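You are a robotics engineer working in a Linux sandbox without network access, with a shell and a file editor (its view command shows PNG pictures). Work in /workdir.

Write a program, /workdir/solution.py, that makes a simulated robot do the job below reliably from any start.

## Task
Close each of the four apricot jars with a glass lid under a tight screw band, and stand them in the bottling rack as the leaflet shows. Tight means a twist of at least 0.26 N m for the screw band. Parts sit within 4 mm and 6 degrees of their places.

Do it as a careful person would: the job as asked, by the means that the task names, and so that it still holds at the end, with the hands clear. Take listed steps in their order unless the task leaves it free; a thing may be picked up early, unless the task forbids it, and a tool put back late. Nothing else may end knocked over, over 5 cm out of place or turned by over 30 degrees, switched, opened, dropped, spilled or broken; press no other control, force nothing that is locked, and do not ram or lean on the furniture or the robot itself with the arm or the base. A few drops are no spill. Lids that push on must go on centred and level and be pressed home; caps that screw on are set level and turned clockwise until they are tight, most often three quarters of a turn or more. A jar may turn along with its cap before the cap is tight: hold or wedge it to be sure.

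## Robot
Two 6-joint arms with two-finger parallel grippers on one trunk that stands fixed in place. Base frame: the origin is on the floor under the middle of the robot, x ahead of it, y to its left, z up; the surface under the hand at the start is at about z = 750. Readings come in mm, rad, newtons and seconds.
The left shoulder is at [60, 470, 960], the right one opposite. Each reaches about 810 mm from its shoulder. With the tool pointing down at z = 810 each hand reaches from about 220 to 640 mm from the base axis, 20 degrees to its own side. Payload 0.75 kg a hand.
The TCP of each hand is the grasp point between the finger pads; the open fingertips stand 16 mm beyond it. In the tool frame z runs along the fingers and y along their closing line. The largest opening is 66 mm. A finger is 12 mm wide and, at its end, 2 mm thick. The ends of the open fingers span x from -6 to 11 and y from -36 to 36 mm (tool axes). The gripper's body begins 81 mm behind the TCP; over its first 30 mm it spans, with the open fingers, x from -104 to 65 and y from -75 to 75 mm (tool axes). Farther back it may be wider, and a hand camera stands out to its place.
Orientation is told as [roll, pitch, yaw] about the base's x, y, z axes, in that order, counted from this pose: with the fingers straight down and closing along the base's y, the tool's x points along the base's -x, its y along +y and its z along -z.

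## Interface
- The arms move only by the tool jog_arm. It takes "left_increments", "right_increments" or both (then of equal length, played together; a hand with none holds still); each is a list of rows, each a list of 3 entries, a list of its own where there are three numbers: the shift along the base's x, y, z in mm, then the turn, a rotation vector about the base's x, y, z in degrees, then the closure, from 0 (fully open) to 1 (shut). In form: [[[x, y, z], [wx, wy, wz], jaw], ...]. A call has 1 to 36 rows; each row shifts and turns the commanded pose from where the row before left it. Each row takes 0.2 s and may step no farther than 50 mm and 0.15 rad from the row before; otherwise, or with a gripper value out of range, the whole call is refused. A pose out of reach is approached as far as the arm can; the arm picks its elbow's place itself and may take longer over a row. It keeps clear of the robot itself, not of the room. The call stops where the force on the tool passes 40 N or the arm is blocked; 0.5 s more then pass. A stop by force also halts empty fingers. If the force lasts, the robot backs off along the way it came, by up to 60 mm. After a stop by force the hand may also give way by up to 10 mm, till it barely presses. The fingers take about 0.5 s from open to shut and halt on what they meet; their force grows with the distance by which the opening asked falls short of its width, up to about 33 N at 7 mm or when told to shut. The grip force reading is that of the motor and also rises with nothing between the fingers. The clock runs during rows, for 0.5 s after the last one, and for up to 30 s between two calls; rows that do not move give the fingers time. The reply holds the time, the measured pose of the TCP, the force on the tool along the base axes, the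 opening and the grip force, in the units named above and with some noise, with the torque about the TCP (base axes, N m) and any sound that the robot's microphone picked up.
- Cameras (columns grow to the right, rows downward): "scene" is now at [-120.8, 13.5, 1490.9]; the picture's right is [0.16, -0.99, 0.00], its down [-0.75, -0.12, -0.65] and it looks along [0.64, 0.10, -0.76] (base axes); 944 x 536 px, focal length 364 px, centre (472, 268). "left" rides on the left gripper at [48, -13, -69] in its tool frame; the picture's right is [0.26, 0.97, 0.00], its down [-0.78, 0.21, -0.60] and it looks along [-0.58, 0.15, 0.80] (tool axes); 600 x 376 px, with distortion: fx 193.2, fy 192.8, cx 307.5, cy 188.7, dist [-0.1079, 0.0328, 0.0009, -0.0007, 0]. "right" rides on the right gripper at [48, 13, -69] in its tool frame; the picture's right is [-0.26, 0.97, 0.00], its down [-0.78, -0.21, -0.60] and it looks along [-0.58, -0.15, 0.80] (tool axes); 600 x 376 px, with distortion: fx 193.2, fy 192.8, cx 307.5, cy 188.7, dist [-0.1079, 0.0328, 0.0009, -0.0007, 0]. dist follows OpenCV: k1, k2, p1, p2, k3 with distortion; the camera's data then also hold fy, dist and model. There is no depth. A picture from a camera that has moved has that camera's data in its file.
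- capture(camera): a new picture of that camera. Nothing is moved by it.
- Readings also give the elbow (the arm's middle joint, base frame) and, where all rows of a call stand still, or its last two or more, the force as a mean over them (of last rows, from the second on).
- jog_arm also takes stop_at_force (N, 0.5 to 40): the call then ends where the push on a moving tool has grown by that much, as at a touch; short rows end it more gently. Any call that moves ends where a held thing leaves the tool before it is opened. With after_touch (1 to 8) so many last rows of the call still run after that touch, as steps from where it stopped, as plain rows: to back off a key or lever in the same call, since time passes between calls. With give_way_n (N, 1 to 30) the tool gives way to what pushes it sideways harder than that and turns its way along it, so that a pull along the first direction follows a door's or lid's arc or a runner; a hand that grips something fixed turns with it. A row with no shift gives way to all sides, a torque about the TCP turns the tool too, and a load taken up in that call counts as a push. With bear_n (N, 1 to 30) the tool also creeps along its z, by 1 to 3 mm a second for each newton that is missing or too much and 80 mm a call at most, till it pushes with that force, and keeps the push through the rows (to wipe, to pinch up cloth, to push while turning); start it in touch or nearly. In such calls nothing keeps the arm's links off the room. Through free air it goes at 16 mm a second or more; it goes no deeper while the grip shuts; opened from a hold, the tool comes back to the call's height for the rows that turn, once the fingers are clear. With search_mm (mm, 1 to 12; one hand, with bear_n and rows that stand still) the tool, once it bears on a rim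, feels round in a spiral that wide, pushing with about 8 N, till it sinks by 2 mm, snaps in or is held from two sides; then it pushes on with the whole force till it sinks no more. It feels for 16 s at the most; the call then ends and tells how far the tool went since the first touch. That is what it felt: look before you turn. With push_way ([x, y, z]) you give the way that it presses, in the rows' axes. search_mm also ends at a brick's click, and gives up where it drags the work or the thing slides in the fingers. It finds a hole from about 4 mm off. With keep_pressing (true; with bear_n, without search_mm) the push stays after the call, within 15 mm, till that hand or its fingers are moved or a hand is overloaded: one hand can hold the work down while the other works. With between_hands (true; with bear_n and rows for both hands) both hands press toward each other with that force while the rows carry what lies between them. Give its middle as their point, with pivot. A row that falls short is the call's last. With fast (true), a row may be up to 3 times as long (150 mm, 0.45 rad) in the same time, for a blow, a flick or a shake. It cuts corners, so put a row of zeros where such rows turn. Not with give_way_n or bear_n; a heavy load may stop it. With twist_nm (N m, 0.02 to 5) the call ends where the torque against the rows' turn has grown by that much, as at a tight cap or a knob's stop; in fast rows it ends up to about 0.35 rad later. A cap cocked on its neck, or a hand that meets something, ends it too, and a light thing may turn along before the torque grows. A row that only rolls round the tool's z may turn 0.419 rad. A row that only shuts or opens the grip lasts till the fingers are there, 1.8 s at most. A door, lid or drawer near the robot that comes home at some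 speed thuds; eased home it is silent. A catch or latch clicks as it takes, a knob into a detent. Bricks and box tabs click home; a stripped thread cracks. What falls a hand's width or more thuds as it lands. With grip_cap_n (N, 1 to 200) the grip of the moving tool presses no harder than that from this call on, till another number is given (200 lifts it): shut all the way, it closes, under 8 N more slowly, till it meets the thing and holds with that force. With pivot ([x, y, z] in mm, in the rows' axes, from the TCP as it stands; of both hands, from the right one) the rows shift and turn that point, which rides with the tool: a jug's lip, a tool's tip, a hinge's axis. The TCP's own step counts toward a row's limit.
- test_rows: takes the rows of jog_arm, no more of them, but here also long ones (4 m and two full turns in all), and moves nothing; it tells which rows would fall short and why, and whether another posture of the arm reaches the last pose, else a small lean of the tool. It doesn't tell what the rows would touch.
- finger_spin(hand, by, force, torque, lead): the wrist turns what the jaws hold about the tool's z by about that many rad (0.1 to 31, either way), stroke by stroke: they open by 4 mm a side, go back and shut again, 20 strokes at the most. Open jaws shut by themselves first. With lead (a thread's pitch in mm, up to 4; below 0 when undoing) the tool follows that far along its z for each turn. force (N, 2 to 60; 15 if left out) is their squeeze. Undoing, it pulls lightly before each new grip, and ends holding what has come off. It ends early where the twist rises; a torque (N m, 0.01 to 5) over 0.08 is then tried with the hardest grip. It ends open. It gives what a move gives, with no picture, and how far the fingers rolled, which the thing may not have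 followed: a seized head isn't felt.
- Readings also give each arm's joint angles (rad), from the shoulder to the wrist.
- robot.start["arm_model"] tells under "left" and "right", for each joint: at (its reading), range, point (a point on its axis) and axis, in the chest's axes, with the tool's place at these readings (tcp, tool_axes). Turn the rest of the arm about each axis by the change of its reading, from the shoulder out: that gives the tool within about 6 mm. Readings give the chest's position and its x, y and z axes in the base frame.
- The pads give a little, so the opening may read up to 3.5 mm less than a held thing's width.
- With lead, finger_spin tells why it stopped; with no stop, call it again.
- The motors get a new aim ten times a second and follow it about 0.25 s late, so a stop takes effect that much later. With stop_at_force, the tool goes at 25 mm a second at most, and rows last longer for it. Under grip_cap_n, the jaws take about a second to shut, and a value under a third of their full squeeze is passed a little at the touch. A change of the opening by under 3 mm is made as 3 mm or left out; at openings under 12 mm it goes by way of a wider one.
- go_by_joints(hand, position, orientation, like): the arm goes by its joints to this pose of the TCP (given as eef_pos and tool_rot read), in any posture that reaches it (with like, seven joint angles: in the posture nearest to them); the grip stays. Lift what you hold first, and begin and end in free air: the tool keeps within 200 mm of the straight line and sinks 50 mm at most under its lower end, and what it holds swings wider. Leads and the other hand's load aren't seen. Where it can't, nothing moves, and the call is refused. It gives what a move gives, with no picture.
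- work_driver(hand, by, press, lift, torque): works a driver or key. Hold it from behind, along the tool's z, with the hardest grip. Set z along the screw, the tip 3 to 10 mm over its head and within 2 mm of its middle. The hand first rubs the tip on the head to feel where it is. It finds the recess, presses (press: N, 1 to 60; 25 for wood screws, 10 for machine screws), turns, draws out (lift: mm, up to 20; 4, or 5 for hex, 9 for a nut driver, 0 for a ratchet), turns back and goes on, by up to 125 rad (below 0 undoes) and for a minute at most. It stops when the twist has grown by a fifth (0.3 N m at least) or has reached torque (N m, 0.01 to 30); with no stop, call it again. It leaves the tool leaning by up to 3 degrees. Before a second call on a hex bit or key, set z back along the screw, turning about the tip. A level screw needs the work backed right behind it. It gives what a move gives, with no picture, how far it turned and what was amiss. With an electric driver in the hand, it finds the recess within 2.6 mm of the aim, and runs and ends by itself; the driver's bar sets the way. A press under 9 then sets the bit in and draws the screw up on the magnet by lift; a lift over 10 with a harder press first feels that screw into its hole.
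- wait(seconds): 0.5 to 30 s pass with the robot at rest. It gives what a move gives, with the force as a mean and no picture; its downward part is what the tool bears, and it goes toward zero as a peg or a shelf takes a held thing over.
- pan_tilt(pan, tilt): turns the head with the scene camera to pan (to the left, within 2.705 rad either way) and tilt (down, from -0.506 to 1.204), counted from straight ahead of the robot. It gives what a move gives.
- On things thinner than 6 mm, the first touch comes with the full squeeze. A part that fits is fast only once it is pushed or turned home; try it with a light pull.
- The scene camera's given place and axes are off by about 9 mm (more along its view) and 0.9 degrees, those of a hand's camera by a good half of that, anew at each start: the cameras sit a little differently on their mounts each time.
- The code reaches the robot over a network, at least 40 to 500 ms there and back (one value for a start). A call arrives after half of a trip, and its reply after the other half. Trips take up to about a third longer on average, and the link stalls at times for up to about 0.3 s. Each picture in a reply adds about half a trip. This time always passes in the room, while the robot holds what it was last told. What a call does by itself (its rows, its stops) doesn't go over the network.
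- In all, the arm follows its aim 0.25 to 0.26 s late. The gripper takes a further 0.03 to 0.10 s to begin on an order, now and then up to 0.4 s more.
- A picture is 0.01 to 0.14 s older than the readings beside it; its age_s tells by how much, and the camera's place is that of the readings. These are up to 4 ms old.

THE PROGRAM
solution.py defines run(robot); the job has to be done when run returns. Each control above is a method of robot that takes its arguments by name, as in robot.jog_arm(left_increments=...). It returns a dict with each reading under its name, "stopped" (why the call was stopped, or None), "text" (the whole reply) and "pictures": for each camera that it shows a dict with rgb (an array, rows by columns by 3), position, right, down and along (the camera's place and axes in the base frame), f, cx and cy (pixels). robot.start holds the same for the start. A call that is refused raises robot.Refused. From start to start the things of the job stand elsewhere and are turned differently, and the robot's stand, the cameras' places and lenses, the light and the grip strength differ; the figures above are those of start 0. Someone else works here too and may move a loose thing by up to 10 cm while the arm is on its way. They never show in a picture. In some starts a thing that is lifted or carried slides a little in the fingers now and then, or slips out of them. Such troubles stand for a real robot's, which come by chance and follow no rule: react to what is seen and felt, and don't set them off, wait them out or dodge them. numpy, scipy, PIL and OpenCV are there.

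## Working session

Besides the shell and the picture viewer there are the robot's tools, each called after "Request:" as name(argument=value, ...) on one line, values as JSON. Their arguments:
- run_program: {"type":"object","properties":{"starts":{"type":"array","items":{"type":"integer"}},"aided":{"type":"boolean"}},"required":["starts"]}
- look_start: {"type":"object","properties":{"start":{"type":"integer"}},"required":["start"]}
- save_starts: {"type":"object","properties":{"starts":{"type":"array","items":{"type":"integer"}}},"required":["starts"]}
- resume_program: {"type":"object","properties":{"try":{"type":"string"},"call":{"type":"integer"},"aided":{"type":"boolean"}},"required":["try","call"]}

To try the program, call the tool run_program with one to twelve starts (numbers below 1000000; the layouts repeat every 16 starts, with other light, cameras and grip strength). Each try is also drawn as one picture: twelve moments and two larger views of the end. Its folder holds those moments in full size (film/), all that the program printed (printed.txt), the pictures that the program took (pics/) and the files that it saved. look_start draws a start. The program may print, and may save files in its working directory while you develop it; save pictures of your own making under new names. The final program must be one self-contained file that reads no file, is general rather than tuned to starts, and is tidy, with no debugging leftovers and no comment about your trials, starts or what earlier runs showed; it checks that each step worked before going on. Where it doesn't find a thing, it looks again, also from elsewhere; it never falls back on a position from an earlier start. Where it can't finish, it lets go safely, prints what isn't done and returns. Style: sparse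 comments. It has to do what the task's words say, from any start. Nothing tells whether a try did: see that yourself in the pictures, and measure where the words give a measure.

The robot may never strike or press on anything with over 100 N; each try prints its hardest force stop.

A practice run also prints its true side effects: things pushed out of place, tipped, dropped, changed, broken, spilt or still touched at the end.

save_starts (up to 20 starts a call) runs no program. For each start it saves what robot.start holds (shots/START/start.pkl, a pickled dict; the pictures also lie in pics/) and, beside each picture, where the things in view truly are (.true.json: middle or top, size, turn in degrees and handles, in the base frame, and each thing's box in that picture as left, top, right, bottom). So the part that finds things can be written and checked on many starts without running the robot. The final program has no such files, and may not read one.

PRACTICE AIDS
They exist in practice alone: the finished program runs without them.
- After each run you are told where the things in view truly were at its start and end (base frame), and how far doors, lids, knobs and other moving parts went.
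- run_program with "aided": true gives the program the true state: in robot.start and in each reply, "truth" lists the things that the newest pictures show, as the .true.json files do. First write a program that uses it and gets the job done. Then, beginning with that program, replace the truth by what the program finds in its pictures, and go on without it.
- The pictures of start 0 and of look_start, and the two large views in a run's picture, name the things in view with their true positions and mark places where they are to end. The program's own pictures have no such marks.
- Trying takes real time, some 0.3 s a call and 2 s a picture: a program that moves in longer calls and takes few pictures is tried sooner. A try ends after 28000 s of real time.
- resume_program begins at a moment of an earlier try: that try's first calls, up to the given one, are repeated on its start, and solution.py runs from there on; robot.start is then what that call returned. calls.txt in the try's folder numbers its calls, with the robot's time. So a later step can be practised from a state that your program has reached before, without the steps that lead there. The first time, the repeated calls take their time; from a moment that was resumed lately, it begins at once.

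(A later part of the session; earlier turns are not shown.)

```bash
cd /workdir; awk '$1>=592 && $1<=660' runs/054_start147/log.txt | cut -c1-190; echo; awk '$1>=219 && $1<=292' runs/054_start156/log.txt | cut -c1-190; echo;  awk '$1>=1210 && $1<=1226' runs/054_start152/log.txt | cut -c1-190; echo; awk '$1>=160 && $1<=204' runs/054_start145/log.txt | cut -c1-190
```

```text
 592 #411 survey J(434,-8)0.0 j(671,-162)1.3 b(585,422)1.6 b(504,-265)1.7 l(597,-74)1.6 l(575,502)1.4 j(484,-63)1.0 DOUBT racked []
 592 #411 !! LANDED [([425, -11, 807], 7), ([667, -163, 804], 0), ([203, -75, 779], 90), ([475, -71, 804], 0)]
 592 #411 review
 597 #414   inspect l closed jar [430.6 -16.3 804. ] T0 s1.21 jar err [ 1.4 -7.6 -3. ] T7 y-48 change 9.2
 597 #414 reviewed closed jar [430.6 -16.3 804. ] T0 s1.21 jar err [ 1.4 -7.6 -3. ] T7 y-48
 600 #417 survey J(430,-16)1.2 j(671,-161)1.2 b(585,422)1.6 b(504,-265)1.7 l(596,-73)1.6 l(575,501)1.4 j(475,-67)1.0  racked []
 600 #417 pick closed jar [430.6 -16.3 804. ] T0 s1.21 jar err [ 1.4 -7.6 -3. ] T7 y-48
 606 #420   inspect l closed jar [431.3 -17.4 804. ] T0 s1.11 jar err [ 2.1 -8.7 -3. ] T7 y-48 change 1.3
 608 #422   inspect l closed jar [431.6 -18.9 804. ] T0 s1.04 jar err [  2.4 -10.2  -3. ] T7 y-48 change 1.5
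 614 #425   closed in l miss [ 0.2  0.3 -0.4] lag [ 0.2 -0.1 -0.5] lean 32
 616 #426   grip l 54.2 [431.3 -17.2 851.4]
 617 #428   hold l w54.2 [23.6  0.1 41. ] [-30.3   0.1] closed jar [431.3 -17.4 832.4] T1 s1.02 jar err [ 5.1 -9.6 -2.6] T7 y-50
 623 #434   hold l w54.2 [24.3  0.1 34.7] [-30.3   0.1] closed jar [551.1  49.3 866.5] T0 s1.05 jar err [ 3.9 -5.8  1.5] T6 y-36
 623 #434   rack share 0.35 [ 1.2 -0.3  0. ]
 629 #438   lowered l 16 miss [ 1.  -3.1  9.4] lag [ 1.1  2.9 -5. ] lean 33
 632 #440   lowered l 16 miss [ 2.3 -1.9 11.3] lag [-0.1  1.6 -5. ] lean 33
 634 #442   lowered l 16 miss [ 1.8 -1.9 10.6] lag [ 0.6  1.2 -4.6] lean 33
 637 #444   lowered l 16 miss [ 1.5 -2.2  7.7] lag [ 0.6  2.5 -4.3] lean 32
 640 #446   lowered l 16 miss [ 1.2 -0.4 10.6] lag [-0.6  1.  -4.3] lean 32
 643 #448   lowered l 16 miss [ 3.3 -0.8  8.8] lag [-1.9  0.7 -5. ] lean 33
 645 #450   lowered l 16 miss [-0.4 -1.4 10.5] lag [ 2.6  1.5 -3.8] lean 32
 648 #452   lowered l 16 miss [ 1.2 -2.5  7.5] lag [ 0.7  1.2 -4.3] lean 32
 650 #453   lowered l -1 miss [  7.4 -10.6  21.7] lag [-5.  5. -5.] lean 36
 653 #456   cover l off [ 1.3  0.2 38.2] screw band [557.4  47.3 846.2] T8 s0.42 band err [-15.8  18.2  -6.8] T22 y63 | jar err [-6.1  7.  -9. ] T22 y-52
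 653 #456 !! TROUBLE in rack_jar the jar does not stand in its cup
 653 #456 hands off
 657 #460 survey J(575,44,T69)1.1<BAD e20 T22> j(671,-162)1.3 j(478,-70)1.1 b(585,422)1.6 b(504,-265)1.7 l(596,-73)1.6 l(575,502)1.4 DOUBT racked []
 657 #460 review

 219 #150 !! TROUBLE in inspect the jar with a loose band is not where it was
 219 #151 !! TROUBLE in inspect the jar with a lid is not where it was
 219 #152   inspect r open jar [ 296.7 -131.2  777.7] T90 s1.18 jar err [-0.9  0.8 -0.3] T90 y-57 change 7.5
 219 #152 reviewed open jar [ 296.7 -131.2  777.7] T90 s1.18 jar err [-0.9  0.8 -0.3] T90 y-57
 225 #155 survey j(296,-131,T90)1.2 j(514,350)1.5 j(531,-371)1.4 j(585,161)1.2 b(392,319,T20)1.5 b(650,-370)1.5 b(584,274)1.4 b(398,-346)1.4 l(468,234)1.5 l(658,-259)1.3 l(644,-186)1.3 DOUBT
 225 #155 pick open jar [ 296.7 -131.2  777.7] T90 s1.18 jar err [-0.9  0.8 -0.3] T90 y-57
 232 #158   inspect r open jar [ 296.5 -131.9  777.6] T90 s1.18 jar err [-1.1  0.1 -0.4] T90 y-57 change 0.8
 234 #160   inspect r open jar [ 296.5 -131.8  777.2] T92 s1.21 jar err [-1.1  0.2 -0.8] T90 y-57 change 1.0
 242 #164   closed in r miss [1.1 0.3 0.5] lag [-0.1 -0.9 -0.6] lean 10
 244 #165   grip r 51.4 [ 265.8 -151.8  786.5]
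 246 #167   hold r w49.9 [46.   0.2 24.4] [-55.6   0.1] open jar [ 307.1 -126.9  804.1] T86 s0.70 jar err [9.5 5.1 5.1] T62 y13
 250 #169    refused go_by_joints it found no way there; nothing moved
 251 #170    refused go_by_joints it found no way there; nothing moved
 255 #173    refused go_by_joints it found no way there; nothing moved
 255 #173 !! TROUBLE in travel the arm was stopped
 255 #173 hands off
 256 #175   hold r w49.8 [47.5  0.  26.8] [-55.6   0.1] open jar [ 343.9 -105.7  834.1] T89 s0.96 jar err [11.5 -3.   3.1] T68 y-54
 260 #177    refused go_by_joints it found no way there; nothing moved
 261 #178    refused go_by_joints it found no way there; nothing moved
 271 #186   hold r w47.3 [49.1  0.3 27.3] [-55.6   0.1] open jar [ 318.  -200.4  844.7] T1 s0.90 jar err [ -3.1  -2.6 -11.3] T26 y-131
 277 #189   lowered r -2 miss [-0.1 -0.4 -3.3] lag [-0.2 -1.7 -1.4] lean 76
 287 #195 survey j(319,-200)0.0<BAD e35 T0> j(514,350)1.5 j(530,-371)1.4 j(585,162)1.2 b(392,319,T20)1.5 b(650,-370)1.5 b(584,274)1.4 b(398,-346)1.4 l(468,234)1.5 l(658,-258)1.3 l(644,-186)1
 287 #195 review
 291 #198 !! TROUBLE in inspect the jar with a loose band is not where it was
 291 #199 !! TROUBLE in inspect the jar with a lid is not where it was
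 291 #200   inspect r open jar [ 340.2 -170.2  792. ] T0 s1.35 jar err [-0.6  1.5  0. ] T0 y-136 change 36.4
 291 #200 reviewed open jar [ 340.2 -170.2  792. ] T0 s1.35 jar err [-0.6  1.5  0. ] T0 y-136

1210 #745   inspect r closed jar [321.4  71.5 792. ] T0 s1.34 jar err [ 0.4  0.1 -0. ] T0 y-79 change 1.4
1213 #747   inspect r closed jar [321.8  71.4 792. ] T0 s1.40 jar err [ 0.8  0.  -0. ] T0 y-79 change 0.4
1218 #750   closed in r miss [-1.4  0.9  1. ] lag [0.6 0.3 0.1] lean 16
1220 #751   grip r 55.8 [321.2  73.4 841.4]
1223 #752    reply jog_arm stopped in row 5 (right hand): the held thing left the tool; the commanded pose is now the []
1223 #752 !! TROUBLE in lift the arm was stopped
1223 #752 hands off

 161 #106 survey j(543,-112)0.0<BAD e59 T90> j(431,152)1.4 j(614,149)1.3 j(437,-193)1.5 b(716,-329)1.7 b(621,-375)1.7 b(524,324)1.7 b(630,325)1.7 l(614,-185)1.6 l(457,-337)1.6 l(573,237)1.5 
 161 #106 !! LANDED [([614, 146, 804], 0), ([488, -142, 790], 90), ([432, 151, 804], 0), ([434, -197, 804], 0)]
 161 #106 review
 166 #109 !! TROUBLE in inspect the jar with a loose band is not where it was
 166 #110 !! TROUBLE in inspect the jar with a lid is not where it was
 166 #111   inspect r open jar [ 489.4 -136.9  801.3] T68 s1.08 jar err [-2.4  1.2 11.3] T90 y-19 change 92.9
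 166 #111 reviewed open jar [ 489.4 -136.9  801.3] T68 s1.08 jar err [-2.4  1.2 11.3] T90 y-19
 172 #114 survey j(489,-136,T67)1.1<BAD e11 T90> j(437,-193)1.5 j(431,153)1.4 j(614,149)1.3 b(716,-329)1.7 b(621,-375)1.7 b(630,325)1.7 b(524,324)1.7 l(614,-185)1.6 l(573,237)1.6 l(457,-336)
 172 #114 pick open jar [ 489.4 -136.9  801.3] T68 s1.08 jar err [-2.4  1.2 11.3] T90 y-19
 179 #117   inspect r open jar [ 491.8 -135.9  790.4] T63 s0.99 jar err [-0.   2.2  0.4] T90 y-19 change 60.6
 186 #120   inspect r open jar [ 492.6 -133.7  790.8] T75 s0.99 jar err [0.8 4.4 0.8] T90 y-19 change 58.4
 194 #124   inspect r open jar [ 486.7 -138.9  793.7] T76 s0.95 jar err [-5.2 -0.8  3.7] T90 y-19 change 12.1
 198 #127   inspect r open jar [ 488.1 -139.9  797.8] T72 s0.92 jar err [-3.8 -1.9  7.8] T90 y-19 change 5.2
 201 #129   inspect r open jar [ 490.8 -137.6  793.7] T85 s1.05 jar err [-1.1  0.4  3.7] T90 y-19 change 11.1
 203 #130 !! TROUBLE in approach the open jar keeps moving
 203 #130 hands off
```

```bash
cd /workdir && ls && ls src old && wc -l src/*.py && cat build.sh && cat ed.py
```

```text
base.py
build.sh
dset.py
e.py
ed.py
fv.py
geo.py
kin.py
last.sh
lay.py
lib.py
ly2.py
lying.py
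mf.py
mont.py
mv.py
old
ortho.py
p5.py
p6.py
p7.py
p8.py
p9.py
pics
pnp.py
res.sh
rs.py
runs
rv.py
shots
sm.sh
solution.py
src
start0
sv.py
t.py
tab.py
tcal.py
tcar.py
tcl.py
tcol.py
tf.py
tfar.py
tfin.py
tfin2.py
tfin3.py
tj.py
tk.py
tl.py
tp.py
tplan.py
tq.py
tre.py
ts.py
tst.py
tsv.py
tsv2.py
tsw.py
tt.py
tz.py
v.py
old:
fr.py
p1.py
p2.py
p3.py
p4.py
src_a
src_b
src_c
src_ctx3
src_d
src_e
src_f
src_g
src_h

src:
arm.py
calib.py
dev.py
drop.py
job.py
parts.py
plan.py
vision.py
  267 src/arm.py
  118 src/calib.py
  104 src/dev.py
   24 src/drop.py
  600 src/job.py
  327 src/parts.py
  289 src/plan.py
  196 src/vision.py
 1925 total
#!/bin/bash
# usage: build.sh [final | dev [extra files]]
cd /workdir
cat src/arm.py src/vision.py src/calib.py src/parts.py src/plan.py src/job.py > solution.py
if [ "$1" != final ]; then shift; cat src/dev.py "$@" >> solution.py; fi
python3 -c "import ast;ast.parse(open('solution.py').read())"
A,V,C,P,L,J,D=['/workdir/src/%s.py'%n for n in ('arm','vision','calib','parts','plan','job','dev')]
def sub(f,a,b,n=1):
    s=open(f).read(); assert s.count(a)>=1,(f,a); assert n==0 or s.count(a)==1,('many',a); open(f,'w').write(s.replace(a,b))
def between(f,a,b,new):
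    "replaces from the start of a up to (not including) b; b=None: to the end"
    s=open(f).read(); assert s.count(a)==1,(f,a,s.count(a)); i=s.index(a); j=len(s) if b is None else s.index(b,i+1); open(f,'w').write(s[:i]+new+s[j:])
```

```bash
cd /workdir && cat src/job.py
```

```text
class Trouble(Exception):
    """A step did not work out."""


def require(condition, trouble):
    if not condition:
        raise Trouble(trouble)


STOPPED = "the arm was stopped"
STAGES = [OPEN, LIDDED, BANDED, CLOSED]
MOST_STEPS = 44
TIGHT = 0.38
STROKE = np.radians(84)


class Job:
    def __init__(self, robot):
        self.robot = robot
        self.arms = left, right = Arm(robot, "left"), Arm(robot, "right")
        left.partner, right.partner = right, left
        self.room = self.eye = self.jar = self.askew = None
        self.racked, self.rechecked = set(), set()
        self.doubt = self.done = False

    def travel(self, arm, p, R):
        for _ in range(4):
            plan = plan_travel(self.room, arm, p, R)
            require(plan, "no clear way for the %s arm" % arm.side)
            rise, route, fall = plan
            top = arm.p + rise * UP
            require(not rise or arm.move(top, rest=1), STOPPED)
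            if arm.p[2] > top[2] - 8:
                break
        else:
            raise Trouble("the %s arm could not rise" % arm.side)
        for goal in route:
            require(arm.swing(goal), STOPPED)
        require(not fall or arm.move(p, R), STOPPED)

    def park(self, arm):
        p = arm.chain.shoulder + [250, 120 * arm.sign, 40]
        if np.linalg.norm(arm.p - p) < 40:
            return
        if self.room:
            self.travel(arm, p, arm.facing(p))
        else:
            require(arm.swing(arm.posture(p, arm.facing(p))), STOPPED)

    def scene_view(self):
        time.sleep(0.25)
        view = View(self.robot.capture(camera="scene")["pictures"]["scene"])
        if self.eye:
            view.p, view.R = self.eye
            view.balance(board_colour(view, self.room.board))
        return view

    def find_fixtures(self):
        for pan, tilt in ((0, 0.85), (0.25, 0.75), (-0.25, 0.75), (0, 0.95)):
            self.robot.pan_tilt(pan=pan, tilt=tilt)
            view = self.scene_view()
            board, board_share = find_board(view)
            rack, rack_share = find_rack(view, board)
            if min(board_share, rack_share) > 0.45:
                self.room, self.eye = Room(board, rack), (view.p, view.R)
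                self.room.span = table_span(view, board)
                return
        raise Trouble("the board and the rack were not found")

    def calibration_views(self, arm):
        """Pictures of the board and the rack from varied postures of one arm."""
        board, rack, side = self.room.board, self.room.rack.p, arm.sign
        corner, far, near = (board.p + board.R @ [x, y * side, 0] for x, y in ((-110, 300), (100, 300), (-150, 60)))
        views = []
        for target, tilt, spin, z in ((corner, 0, 0, 925), (far, 20, 0, 915), (corner, 15, -70, 930),
                                      (rack, 25, -70, 930), (near, 0, -130, 925), (rack, 0, 0, 1010),
                                      (rack, 30, 0, 915), (rack, 25, 70, 930), (near, 0, 135, 920),
                                      (rack, 48, 20, 915), (rack, 65, 0, 915)):
            R = arm.facing(target, tilt, spin * side)
            ray, eye = R @ [-0.28, 0.07 * side, 0.96], R @ arm.mount[0]
            p = target - eye + ray * max((z - target[2] + eye[2]) / ray[2], -330) * [1, 1, 0]
            p[2] = z
            inward = unit((arm.chain.shoulder - p) * [1, 1, 0])
            p = next((p + s * inward for s in range(0, 400, 20) if arm.posture(p + s * inward, R) is not None), None)
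            if p is not None and self.room.clearance(arm, p, R) > 20 and plan_travel(self.room, arm, p, R):
                self.travel(arm, p, R)
                views.append(arm.look())
        self.park(arm)
        return views

    def prepare(self):
        self.room = self.eye = None
        for arm in self.arms:
            self.park(arm)
        self.find_fixtures()
        self.survey()
        fixtures = [self.room.board, self.room.rack]
        views = [view for arm in self.arms for view in self.calibration_views(arm)]
        require(np.median(calibrate(self.arms, views, fixtures)) > 0.4, "the arms could not be calibrated")
        for arm in self.arms:
            arm.read(arm.reply)
        view = self.scene_view()
        sight(view, fixtures, 12, 1, (12, 8, 6, 4, 3, 2.5), 10)
        self.eye = view.p, view.R

    def in_rack(self):
        return [Part(CLOSED, self.room.cup(i)) for i in self.racked]

    def check_rack(self, view):
        """Follows the rack if someone has moved it."""
        mask, rack = view.clear.copy(), self.room.rack
        for jar in self.in_rack():
            jar.hide(view)
        share = settle(view, Fixture(rack_shape, rack.p, rack.R), 2, 1, (3, 2.5))
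        if share < 0.35:
            view.clear = mask.copy()
            found, better = find_rack(view, self.room.board)
            if better > share + 0.1 and np.linalg.norm(found.p - rack.p) > 6:
                self.room.rack = found
        view.clear = mask

    def survey(self):
        """Finds everything anew, with both arms out of the way."""
        for arm in self.arms:
            self.park(arm)
        room, view = self.room, self.scene_view()
        grid = plan_grid([room.board.p[0] - 40, room.board.p[1]], 320, 640, 4, BOARD)
        keep_to_table(view, room)
        room.cloth = find_cloth(view, grid)
        self.check_rack(view)
        for cup in sorted(self.racked - self.rechecked):
            if not self.jar and Part(CLOSED, room.cup(cup)).cover().likeness(view) < 0.15:
                self.racked.remove(cup)
                self.rechecked.add(cup)
                self.jar, self.doubt = Part(CLOSED, room.cup(cup)), True
        room.parts = self.in_rack()
        for jar in room.parts:
            jar.hide(view)
        if self.jar:
            here = best_fit(view, [self.jar], 6, room)
            if here.score < 0.6 or np.linalg.norm(here.p - self.jar.p) > 10:
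                found = find_parts(view, self.jar.kind, room, grid, 1, 0.8) if self.jar.kind.cover else []
                self.jar, self.doubt = found[0] if found else self.jar, True
        for part in filter(None, (self.jar, self.askew)):
            room.parts.append(part)
            part.hide(view)
        stage = STAGES.index(self.jar.kind) if self.jar else -1
        missing = {kind: 4 - len(self.racked) - (stage >= used) for kind, used in ((OPEN, 0), (BAND, 2), (LID, 1))}
        for least_score in (1.0, 0.6):
            for kind in missing:
                found = find_parts(view, kind, room, grid, missing[kind], least_score)
                missing[kind] -= len(found)
                room.parts += found

    def search(self, kind):
        """Goes over the table with the hands' cameras. Gives each part of a kind that is new."""
        room = self.room
        for arm in self.arms:
            for x, y, spin in ((330, 100, 0), (500, 150, 0), (450, 400, -50), (400, 450, 30), (260, 200, -70)):
                p = np.array([x, y * arm.sign, 950.0])
                R = arm.facing(p, 10, spin * arm.sign)
                if not plan_travel(room, arm, p, R):
                    continue
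                self.travel(arm, p, R)
                view = arm.look()
                keep_to_table(view, room)
                for part in room.parts:
                    part.hide(view)
                for part in find_parts(view, kind, room, plan_grid(p, 260, 260, 4, BOARD), 2, 0.9):
                    if part.p[0] < room.board.p[0] + 260:
                        yield part
            self.park(arm)

    def choose(self, kind, place, spare):
        """The next part of a kind to fetch, or None. Where the head sees none, the hands look for one."""
        if not any(part.kind is kind and part not in spare for part in self.room.parts):
            self.room.parts += itertools.islice(self.search(kind), 1)
        return most_urgent(self.room, self.arms, kind, place, spare)

    def inspect(self, arm, part):
        """Looks at a resting part with a hand's camera and corrects its pose. Gives how far it was off, in mm."""
        view = arm.look()
        if arm.held:
            self.measure_hold(arm, view).hide(view)
        found = best_fit(view, [part], 7, self.room)
        if found.score < 1.2:
            grid = plan_grid(part.p, 111, 111, 3, self.room.level_at(part.p))
            mask = view.clear.copy()
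            keep_to_table(view, self.room)
            for neighbour in self.room.parts:
                if neighbour is not part and neighbour.kind.tone == part.kind.tone:
                    neighbour.hide(view)
            others = find_parts(view, part.kind, self.room, grid, 1, 0.6)
            found = max([found, *others], key=lambda guess: guess.score)
            view.clear = mask
        found = best_fit(view, [found], 2, self.room)
        require(found.score > 0.7, "the %s is not where it was" % part.kind.name)
        change = np.linalg.norm((found.p - part.p) * [1, 1, 0.5]) + 30 * np.linalg.norm(found.axis - part.axis)
        part.p, part.axis, part.score = found.p, found.axis, found.score
        return change

    def check_hold(self, arm):
        require(arm.width > arm.held.kind.widths[0], "the %s slipped out" % arm.held.kind.name)

    def measure_hold(self, arm, view):
        """Finds how the held part sits in the fingers, where it may slide and pivot. Gives it in the base frame."""
        self.check_hold(arm)
        part = arm.held.carried_to(arm.p, arm.R)
        pads = min((arm.point([0, 0, 8]) - part.p) @ part.axis, part.kind.top - 3)

        def fit(guess, slide, degrees, blur, doubt):
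            about_pads = np.kron(np.eye(2), arm.R.T) @ carried(pads * guess.axis)
            play = np.array([slide, 0.5, slide, 0.3, np.radians(degrees) * LEVER, 0.3])
            found = guess.fitted(view, about_pads.T @ np.diag(play ** -2) @ about_pads, blur)
            found.score -= doubt
            return found

        guesses = [fit(part, 0.25, 0.1, 2, 0), fit(part, 3, 0.1, 6, 0.06)]
        if part.kind in STAGES:
            guesses += [fit(Part(part.kind, part.p - slide * part.axis, part.axis), 4, 3, 6, 0.2) for slide in (12, 24)]
        for angle in np.radians(np.arange(-30, 31, 10)):
            guess = fit(part.pivoted(pads, arm.R[:, 1], angle), 2, 6, 4, 0.12)
            guess.score -= 0.4 * np.linalg.norm(guess.axis - part.axis)
            if (view.p - guess.p) @ guess.axis > 0 or part.kind in STAGES:
                guesses.append(guess)
        found = max(guesses, key=lambda guess: guess.score)
        if found.score > 0.7:
            arm.held, part = in_frame(found, arm.p, arm.R), found
        return part

    def approach(self, part, place, spare):
        """Brings a hand just over a part, looking twice. Gives the grasp."""
        kind = part.kind
        for _ in range(4):
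            grasp = plan_grasp(self.room, self.arms, part, place, spare)
            require(grasp, "the %s is out of reach" % kind.name)
            arm, planned = grasp.arm, Part(kind, part.p, part.axis)
            self.park(arm.partner)
            if abs(arm.width - kind.opening) > 2:
                arm.grip(kind.opening)
            self.travel(arm, grasp.p + (grasp.depth + 42) * grasp.way, grasp.R)
            if self.inspect(arm, part) > 9:
                continue
            swivel = turn(cross(planned.axis, part.axis))
            offset, R = swivel @ (grasp.p - planned.p), swivel @ grasp.R
            require(arm.close_in(part.p + offset, R, grasp.way, [grasp.depth + 14]), STOPPED)
            if self.inspect(arm, part) < 5:
                grasp.p, grasp.R = part.p + offset, R
                return grasp
            arm.move(arm.p + 30 * grasp.way)
        raise Trouble("the %s keeps moving" % kind.name)

    def pick(self, part, place, spare=()):
        """Takes a part so that it can be stood at a place. Gives the arm that holds it."""
        kind, grasp = part.kind, self.approach(part, place, spare)
        arm = grasp.arm
        stages = np.linspace(grasp.depth + 4, 0, 3 + (grasp.depth > 30))
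        require(arm.close_in(grasp.p, grasp.R, grasp.way, stages), STOPPED)
        require(np.linalg.norm(arm.p - grasp.p) < 6, "the fingers did not get round the %s" % kind.name)
        for _ in range(3):
            if arm.grip(0) < kind.widths[1] or kind is not LID:
                break
            arm.grip(kind.opening)
            arm.move(arm.p + 2.5 * part.axis, rest=2)
        require(kind.widths[0] < arm.width < kind.widths[1], "the fingers missed the %s" % kind.name)
        arm.held = in_frame(part, arm.p, arm.R)
        arm.held.p[1] = 0
        self.room.parts.remove(part)
        self.lift(arm)
        self.measure_hold(arm, arm.look())
        return arm

    def way_in(self, arm, part, strength):
        """A free level move toward the shoulder, if need be, that eases its load to about this strength."""
        needed = 48 * (arm.strain(arm.q) - strength) * (part.kind in STAGES)
        inward = unit((arm.chain.shoulder - part.p) * [1, 1, 0])
        for share, angle in itertools.product((1, 0.8, 0.6, 0.4), np.radians([0, 20, -20, 40, -40, 55, -55])):
            way = turn(UP * angle) @ inward * share * needed / np.cos(angle)
            if needed > 0 and self.room.thing_gap(part.p - 30 * UP + np.outer([0.5, 0.75, 1], way), 29, ()).min() > 8:
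                return way
        return np.zeros(3)

    def lift(self, arm):
        """The shoulder can't raise a jar at full stretch, so that is drawn nearer on its way up."""
        start = arm.p[2]
        for strength, height in ((10.3, 35), (9.7, 43), (9.3, 43)):
            way = self.way_in(arm, arm.held.carried_to(arm.p, arm.R), strength)
            if way.any() or arm.p[2] < start + 12:
                require(arm.move([*(arm.p + way)[:2], start + height], step=12 if way.any() else 20, rest=1), STOPPED)
            if strength < 10 and arm.p[2] > start + 12:
                return
        raise Trouble("the %s could not be lifted" % arm.held.kind.name)

    def carry(self, arm, place, spare=()):
        """Brings the held part near a place, to where the hand's camera sees past it onto that place."""
        kind = arm.held.kind
        placing = plan_placing(self.room, arm, arm.held, place, spare)
        require(placing, "the %s can't be set down there" % kind.name)
        views = [(placing.p + height * UP, placing.R) for height in (56, 46)]
        if kind in (LID, BAND):
            lean = np.arccos(-placing.R[2, 2])
            axes = [placing.R @ turn([0, -max(np.radians(tilt) - lean, 0), 0]) for tilt in (20, 30, 10, 40)]
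            views = [(place - R @ [38, 0, 68], R) for R in axes]
        for p, R in views:
            if plan_travel(self.room, arm, p, R):
                return self.travel(arm, p, R)
        raise Trouble("no clear way for the %s" % kind.name)

    def lower(self, arm, place, stages):
        """Brings the held part upright and in line at these heights over a place. Gives its miss at the last."""
        R = axes_along(arm.R @ arm.held.axis).T @ arm.R
        reachable = arm.posture(place - R @ arm.held.p, R) is not None
        require(reachable, "the %s has turned in the fingers" % arm.held.kind.name)
        require(arm.close_in(place, R, UP, stages, arm.held.p), STOPPED)
        self.check_hold(arm)
        return arm.point(arm.held.p) - place - stages[-1] * UP

    def seat(self, arm, place, stages, play, rim):
        """Lowers the held part into a seat; where it lands on the rim, tries round about. Gives whether it went in."""
        heights = []
        ring = [place] + [place + play * turn(UP * angle)[0] for angle in np.radians([0, 180, 60, 240, 120, 300])]
        for spot in ring:
            heights.append(self.lower(arm, spot, stages[-2:] if heights else stages)[2])
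            if heights[-1] < max(rim, heights[0] - 4):
                return True
            arm.lag[2] = 0
        return self.lower(arm, ring[np.argmin(heights)], stages[-2:])[2] < rim + 1.5

    def let_go(self, arm):
        part, arm.held = arm.held, None
        depth = part.kind.top + (part.p - [0, 0, 16]) @ part.axis if part else 40
        arm.grip(min(66, part.kind.opening + 6) if part else 66)
        way = ways_out(arm.R[None])[0]
        if not arm.move(arm.p + (depth + 32) * way, step=20):
            arm.move(arm.p + (depth + 10) * way, step=20)

    def stand(self, arm, place):
        """Stands the held part on a level place."""
        self.carry(arm, place)
        self.measure_hold(arm, arm.look())
        miss = self.lower(arm, place, (20, 6, -2))
        require(miss[2] < 12, "the %s did not come down" % arm.held.kind.name)

    def shift(self, parts, near):
        """Moves one of some parts to a free place near a point."""
        for part in parts:
            for _, place in free_places(self.room, part.kind, near(part), [])[:30:3]:
                if plan_grasp(self.room, self.arms, part, place, []):
                    arm = self.pick(part, place)
                    self.stand(arm, place)
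                    return self.let_go(arm)
        raise Trouble("a part is out of reach")

    def bring_nearer(self, kind):
        parts = [part for part in self.room.parts if part.kind is kind and part is not self.jar]
        require(parts, "no %s was found" % kind.name)
        self.shift(parts, lambda part: [340, 120 * np.sign(part.p[1])])

    def make_room(self):
        parts = [part for part in self.room.parts if part.kind is not CLOSED and np.linalg.norm(part.p - STATION) < 200]
        require(parts, "there is no free place to work")
        parts.sort(key=lambda part: np.linalg.norm(part.p - STATION))
        self.shift(parts, lambda part: [340, 320 * np.sign(part.p[1])])

    def fetch_jar(self):
        station = choose_station(self.room, self.arms, [self.jar])
        if station is None:
            return self.make_room()
        jar = self.jar or self.choose(OPEN, station, [])
        if not jar:
            return self.bring_nearer(OPEN)
        arm = self.pick(jar, station)
        self.jar = Part(jar.kind, station)
        self.stand(arm, station)
        self.let_go(arm)
        self.room.parts.append(self.jar)
        self.inspect(arm, self.jar)

    def put_on(self, kind):
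        """Sets a lid or a band on the jar, or sets it on anew if it lies askew."""
        jar = self.jar
        part = self.askew or self.choose(kind, jar.p + 46 * UP, [jar])
        if not part:
            return self.bring_nearer(kind)
        arm = self.pick(part, jar.p + 46 * UP, [jar])
        self.askew = None
        for _ in range(3):
            self.carry(arm, jar.p + 46 * UP, [jar])
            if self.inspect(arm, jar) < 15:
                break
        stages, rim = ((36, 20, 10, -1), 5.5) if kind is LID else ((38, 24, 15, -1), 7)
        require(self.seat(arm, jar.p + 46 * UP, stages, 2.2, rim), "the %s does not go on" % kind.name)
        self.let_go(arm)
        require(self.check_cover(arm, kind), "the %s did not stay on" % kind.name)

    def find_cover(self, arm, kind, height):
        view, cover = arm.look(), Part(kind, self.jar.p + height * UP)
        return max((cover.fitted(view, freedom(5, 3, 6), blur) for blur in (3, 8)), key=lambda guess: guess.score)

    def check_cover(self, arm, kind):
        """Gives whether a lid or a band is on the jar, and notes whether it sits right."""
        cover = self.find_cover(arm, kind, 46)
        if cover.score < 0.8:
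            return False
        offset = cover.p - self.jar.p
        seated = np.hypot(*offset[:2]) < 3.5 and offset[2] < 52 and cover.tilt < 8
        self.askew = None if seated else cover
        self.jar.kind = STAGES[(kind is BAND) + int(seated)]
        return True

    def review(self):
        """Looks closely at the jar in work, to tell where it is and how far it has got."""
        jar, self.doubt, self.askew = self.jar, False, None
        views = [(arm, arm.facing(jar.p, tilt)) for tilt in (0, 20, 40, 60) for arm in self.arms]
        for arm, R in views:
            p = jar.p + 50 * UP - R @ [0, 0, 60]
            if plan_travel(self.room, arm, p, R):
                self.travel(arm, p, R)
                break
        else:
            return
        for jar.kind in (CLOSED if jar.kind is CLOSED else BANDED, LIDDED, OPEN):
            with contextlib.suppress(Trouble):
                self.inspect(arm, jar)
                if jar.kind is CLOSED:
                    return self.note_if_racked()
                if jar.kind is OPEN or self.check_cover(arm, jar.kind.cover):
                    return
        self.jar = None

    def centre_on_band(self, arm):
        band = self.find_cover(arm, BAND, 44)
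        require(band.score > 0.45 and np.linalg.norm(band.p - self.jar.cover().p) < 15, "the jar is not where it was")
        self.jar.p = np.r_[band.p[:2], self.jar.p[2]]

    def hold_jar(self, hold):
        jar, holder, offset = self.jar, hold.arm, hold.p - self.jar.p
        holder.grip(66)
        self.travel(holder, hold.p + 60 * hold.way + 10 * UP, hold.R)
        self.centre_on_band(holder)
        require(holder.close_in(jar.p + offset, hold.R, hold.way, (44, 24, 8, 0)), STOPPED)
        require(holder.grip(0) > 52, "the fingers missed the jar")

    def is_tight(self, arm):
        """Tries the band with a steady twist, read both from the wrist's torque and from how far the wrist lags."""
        for degrees in (3, 4.5, 6):
            arm.roll(arm.q[5] - arm.sign * np.radians(degrees), rest=3)
            if min(arm.reply[arm.side + "_wrist_torque"][2], 9 * abs(arm.aim[5] - arm.q[5])) > TIGHT:
                return True
        return False

    def screw(self, arm, toward_holder):
        """Turns the band till it is tight, in strokes that keep the hand's wide sides away from the other hand."""
        R = np.array([toward_holder, cross(toward_holder, UP), -UP]).T
        arm.grip(66)
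        self.travel(arm, self.jar.p + 100 * UP, R)
        self.centre_on_band(arm)
        p = self.jar.p + 55 * UP
        require(arm.close_in(p, R, UP, (22, 10, 0)), STOPPED)
        middle = arm.q[5]
        for _ in range(18):
            require(arm.roll(middle + arm.sign * STROKE / 2), STOPPED)
            if np.linalg.norm(arm.p - p) > 2:
                require(arm.close_in(p, turn(cross(arm.R[:, 2], -UP)) @ arm.R, UP, [0]), STOPPED)
            require(52 < arm.grip(0) < 59, "the fingers missed the band")
            if not arm.roll(middle - arm.sign * STROKE / 2, twist_nm=0.4) and self.is_tight(arm):
                return
            arm.grip(66)
        raise Trouble("the band does not get tight")

    def tighten(self):
        jar = self.jar
        hold = plan_screwing(self.room, self.arms, jar.p, [jar])
        holder, turner = hold.arm, hold.arm.partner
        try:
            self.hold_jar(hold)
            self.screw(turner, unit(hold.way * [1, 1, 0]))
        finally:
            turner.grip(66)
            turner.move(turner.p + 48 * UP, step=20)
            holder.grip(66)
            holder.move(holder.p + 55 * hold.way, step=20)
        band = self.find_cover(turner, BAND, 40)
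        require(band.score > 0.8 and band.tilt < 8, "the band is not on straight")
        jar.kind, jar.p = CLOSED, np.r_[band.p[:2], jar.p[2]]
        self.park(turner)

    def note_if_racked(self):
        for cup in range(4):
            if self.jar and self.jar.tilt < 5 and np.linalg.norm(self.jar.p - self.room.cup(cup)) < 9:
                self.racked.add(cup)
                self.jar = None

    def rack_jar(self):
        room, jar = self.room, self.jar
        cup = min(set(range(4)) - self.racked)
        arm = self.pick(jar, room.cup(cup))
        self.carry(arm, room.cup(cup))
        view = arm.look()
        self.measure_hold(arm, view).hide(view)
        for other in self.in_rack():
            other.hide(view)
        rack = Fixture(rack_shape, room.rack.p, room.rack.R)
        if settle(view, rack, 3, 1, (8, 6, 4, 3, 2.5)) > 0.2:
            room.rack = rack
        else:
            require(match(view, rack_shape, rack.p, rack.R, 2.5)[3].sum() < 60, "the rack is not where it was")
        require(self.seat(arm, room.cup(cup), (48, 40, 34, 16), 3.5, 7), "the jar did not go into its cup")
        self.lower(arm, room.cup(cup), [-1])
        jar.p = room.cup(cup)
        self.let_go(arm)
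        room.parts.append(jar)
        band = self.find_cover(arm, BAND, 40)
        require(band.score > 0.7 and np.linalg.norm(band.p - jar.cover().p) < 9, "the jar does not stand in its cup")
        self.note_if_racked()

    def step(self):
        """Looks at the table and does what is due next."""
        self.survey()
        if self.jar and self.doubt:
            self.review()
            self.survey()
        jar, self.doubt = self.jar, False
        if len(self.racked) == 4:
            self.done = True
        elif self.askew:
            self.put_on(self.askew.kind)
        elif jar and jar.kind is CLOSED and jar.tilt < 5:
            self.rack_jar()
        elif not jar or jar.tilt > 5 or not plan_screwing(self.room, self.arms, jar.p, [jar]):
            self.fetch_jar()
        elif jar.kind is BANDED:
            self.tighten()
        else:
            self.put_on(LID if jar.kind is OPEN else BAND)

    def put_down(self, arm):
        """Stands the held part on a free place, or failing that lowers it where it is."""
        kind = arm.held.kind
        for _ in range(3):
            with contextlib.suppress(Trouble, self.robot.Refused):
                part = self.measure_hold(arm, arm.look()) if arm.width > kind.widths[0] else None
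                if part and part.p[2] - kind.half > self.room.level_at(part.p) + 8:
                    arm.move(arm.p + 25 * UP, step=12)
                    place = choose_rest(self.room, arm, arm.held)
                    require(place is not None, "there is no free place")
                    self.stand(arm, place)
                break
            self.room.whim += 0.4
        else:
            for height in (16, 50, 90):
                if arm.move([*arm.p[:2], BOARD + height], stop_at_force=12) or arm.reply["stopped"]:
                    break
        if self.jar and kind is self.jar.kind:
            self.jar = Part(kind, arm.point(arm.held.p))
            self.jar.p[2] = self.room.level_at(self.jar.p) + kind.half

    def hands_off(self):
        """Lets go of everything safely and clears the table."""
        self.arms[0].order(self.robot.wait, seconds=0.5)
        for arm in sorted(self.arms, key=lambda arm: -arm.p[2]):
            if arm.held:
                self.put_down(arm)
            if arm.held or arm.p[2] < 900:
                self.let_go(arm)
        for arm in self.arms:
            for _ in range(3):
                try:
                    self.park(arm)
                    break
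                except Trouble:
                    inward = unit((arm.chain.shoulder - arm.p) * [1, 1, 0])
                    if not any(arm.move(arm.p + 40 * UP + back * inward) for back in (10, 40)):
                        arm.follow([arm.q - [0, 0.1, 0, 0, 0, 0]])

    def work(self):
        ready, reason, in_a_row = False, "the work took too many steps", 0
        for _ in range(MOST_STEPS):
            try:
                if not ready:
                    self.prepare()
                    ready = True
                self.room.whim = 0.25 * min(in_a_row, 5)
                self.step()
                in_a_row = 0
            except (Trouble, self.robot.Refused) as trouble:
                reason, in_a_row, self.doubt = trouble, in_a_row + 1, True
                self.hands_off()
            if self.done or in_a_row == 7:
                break
        self.hands_off()
        left = 4 - len(self.racked)
        if left:
            print("Not done: %d of the 4 jars are not closed and in the rack, because %s." % (left, reason))


def run(robot):
    Job(robot).work()
```

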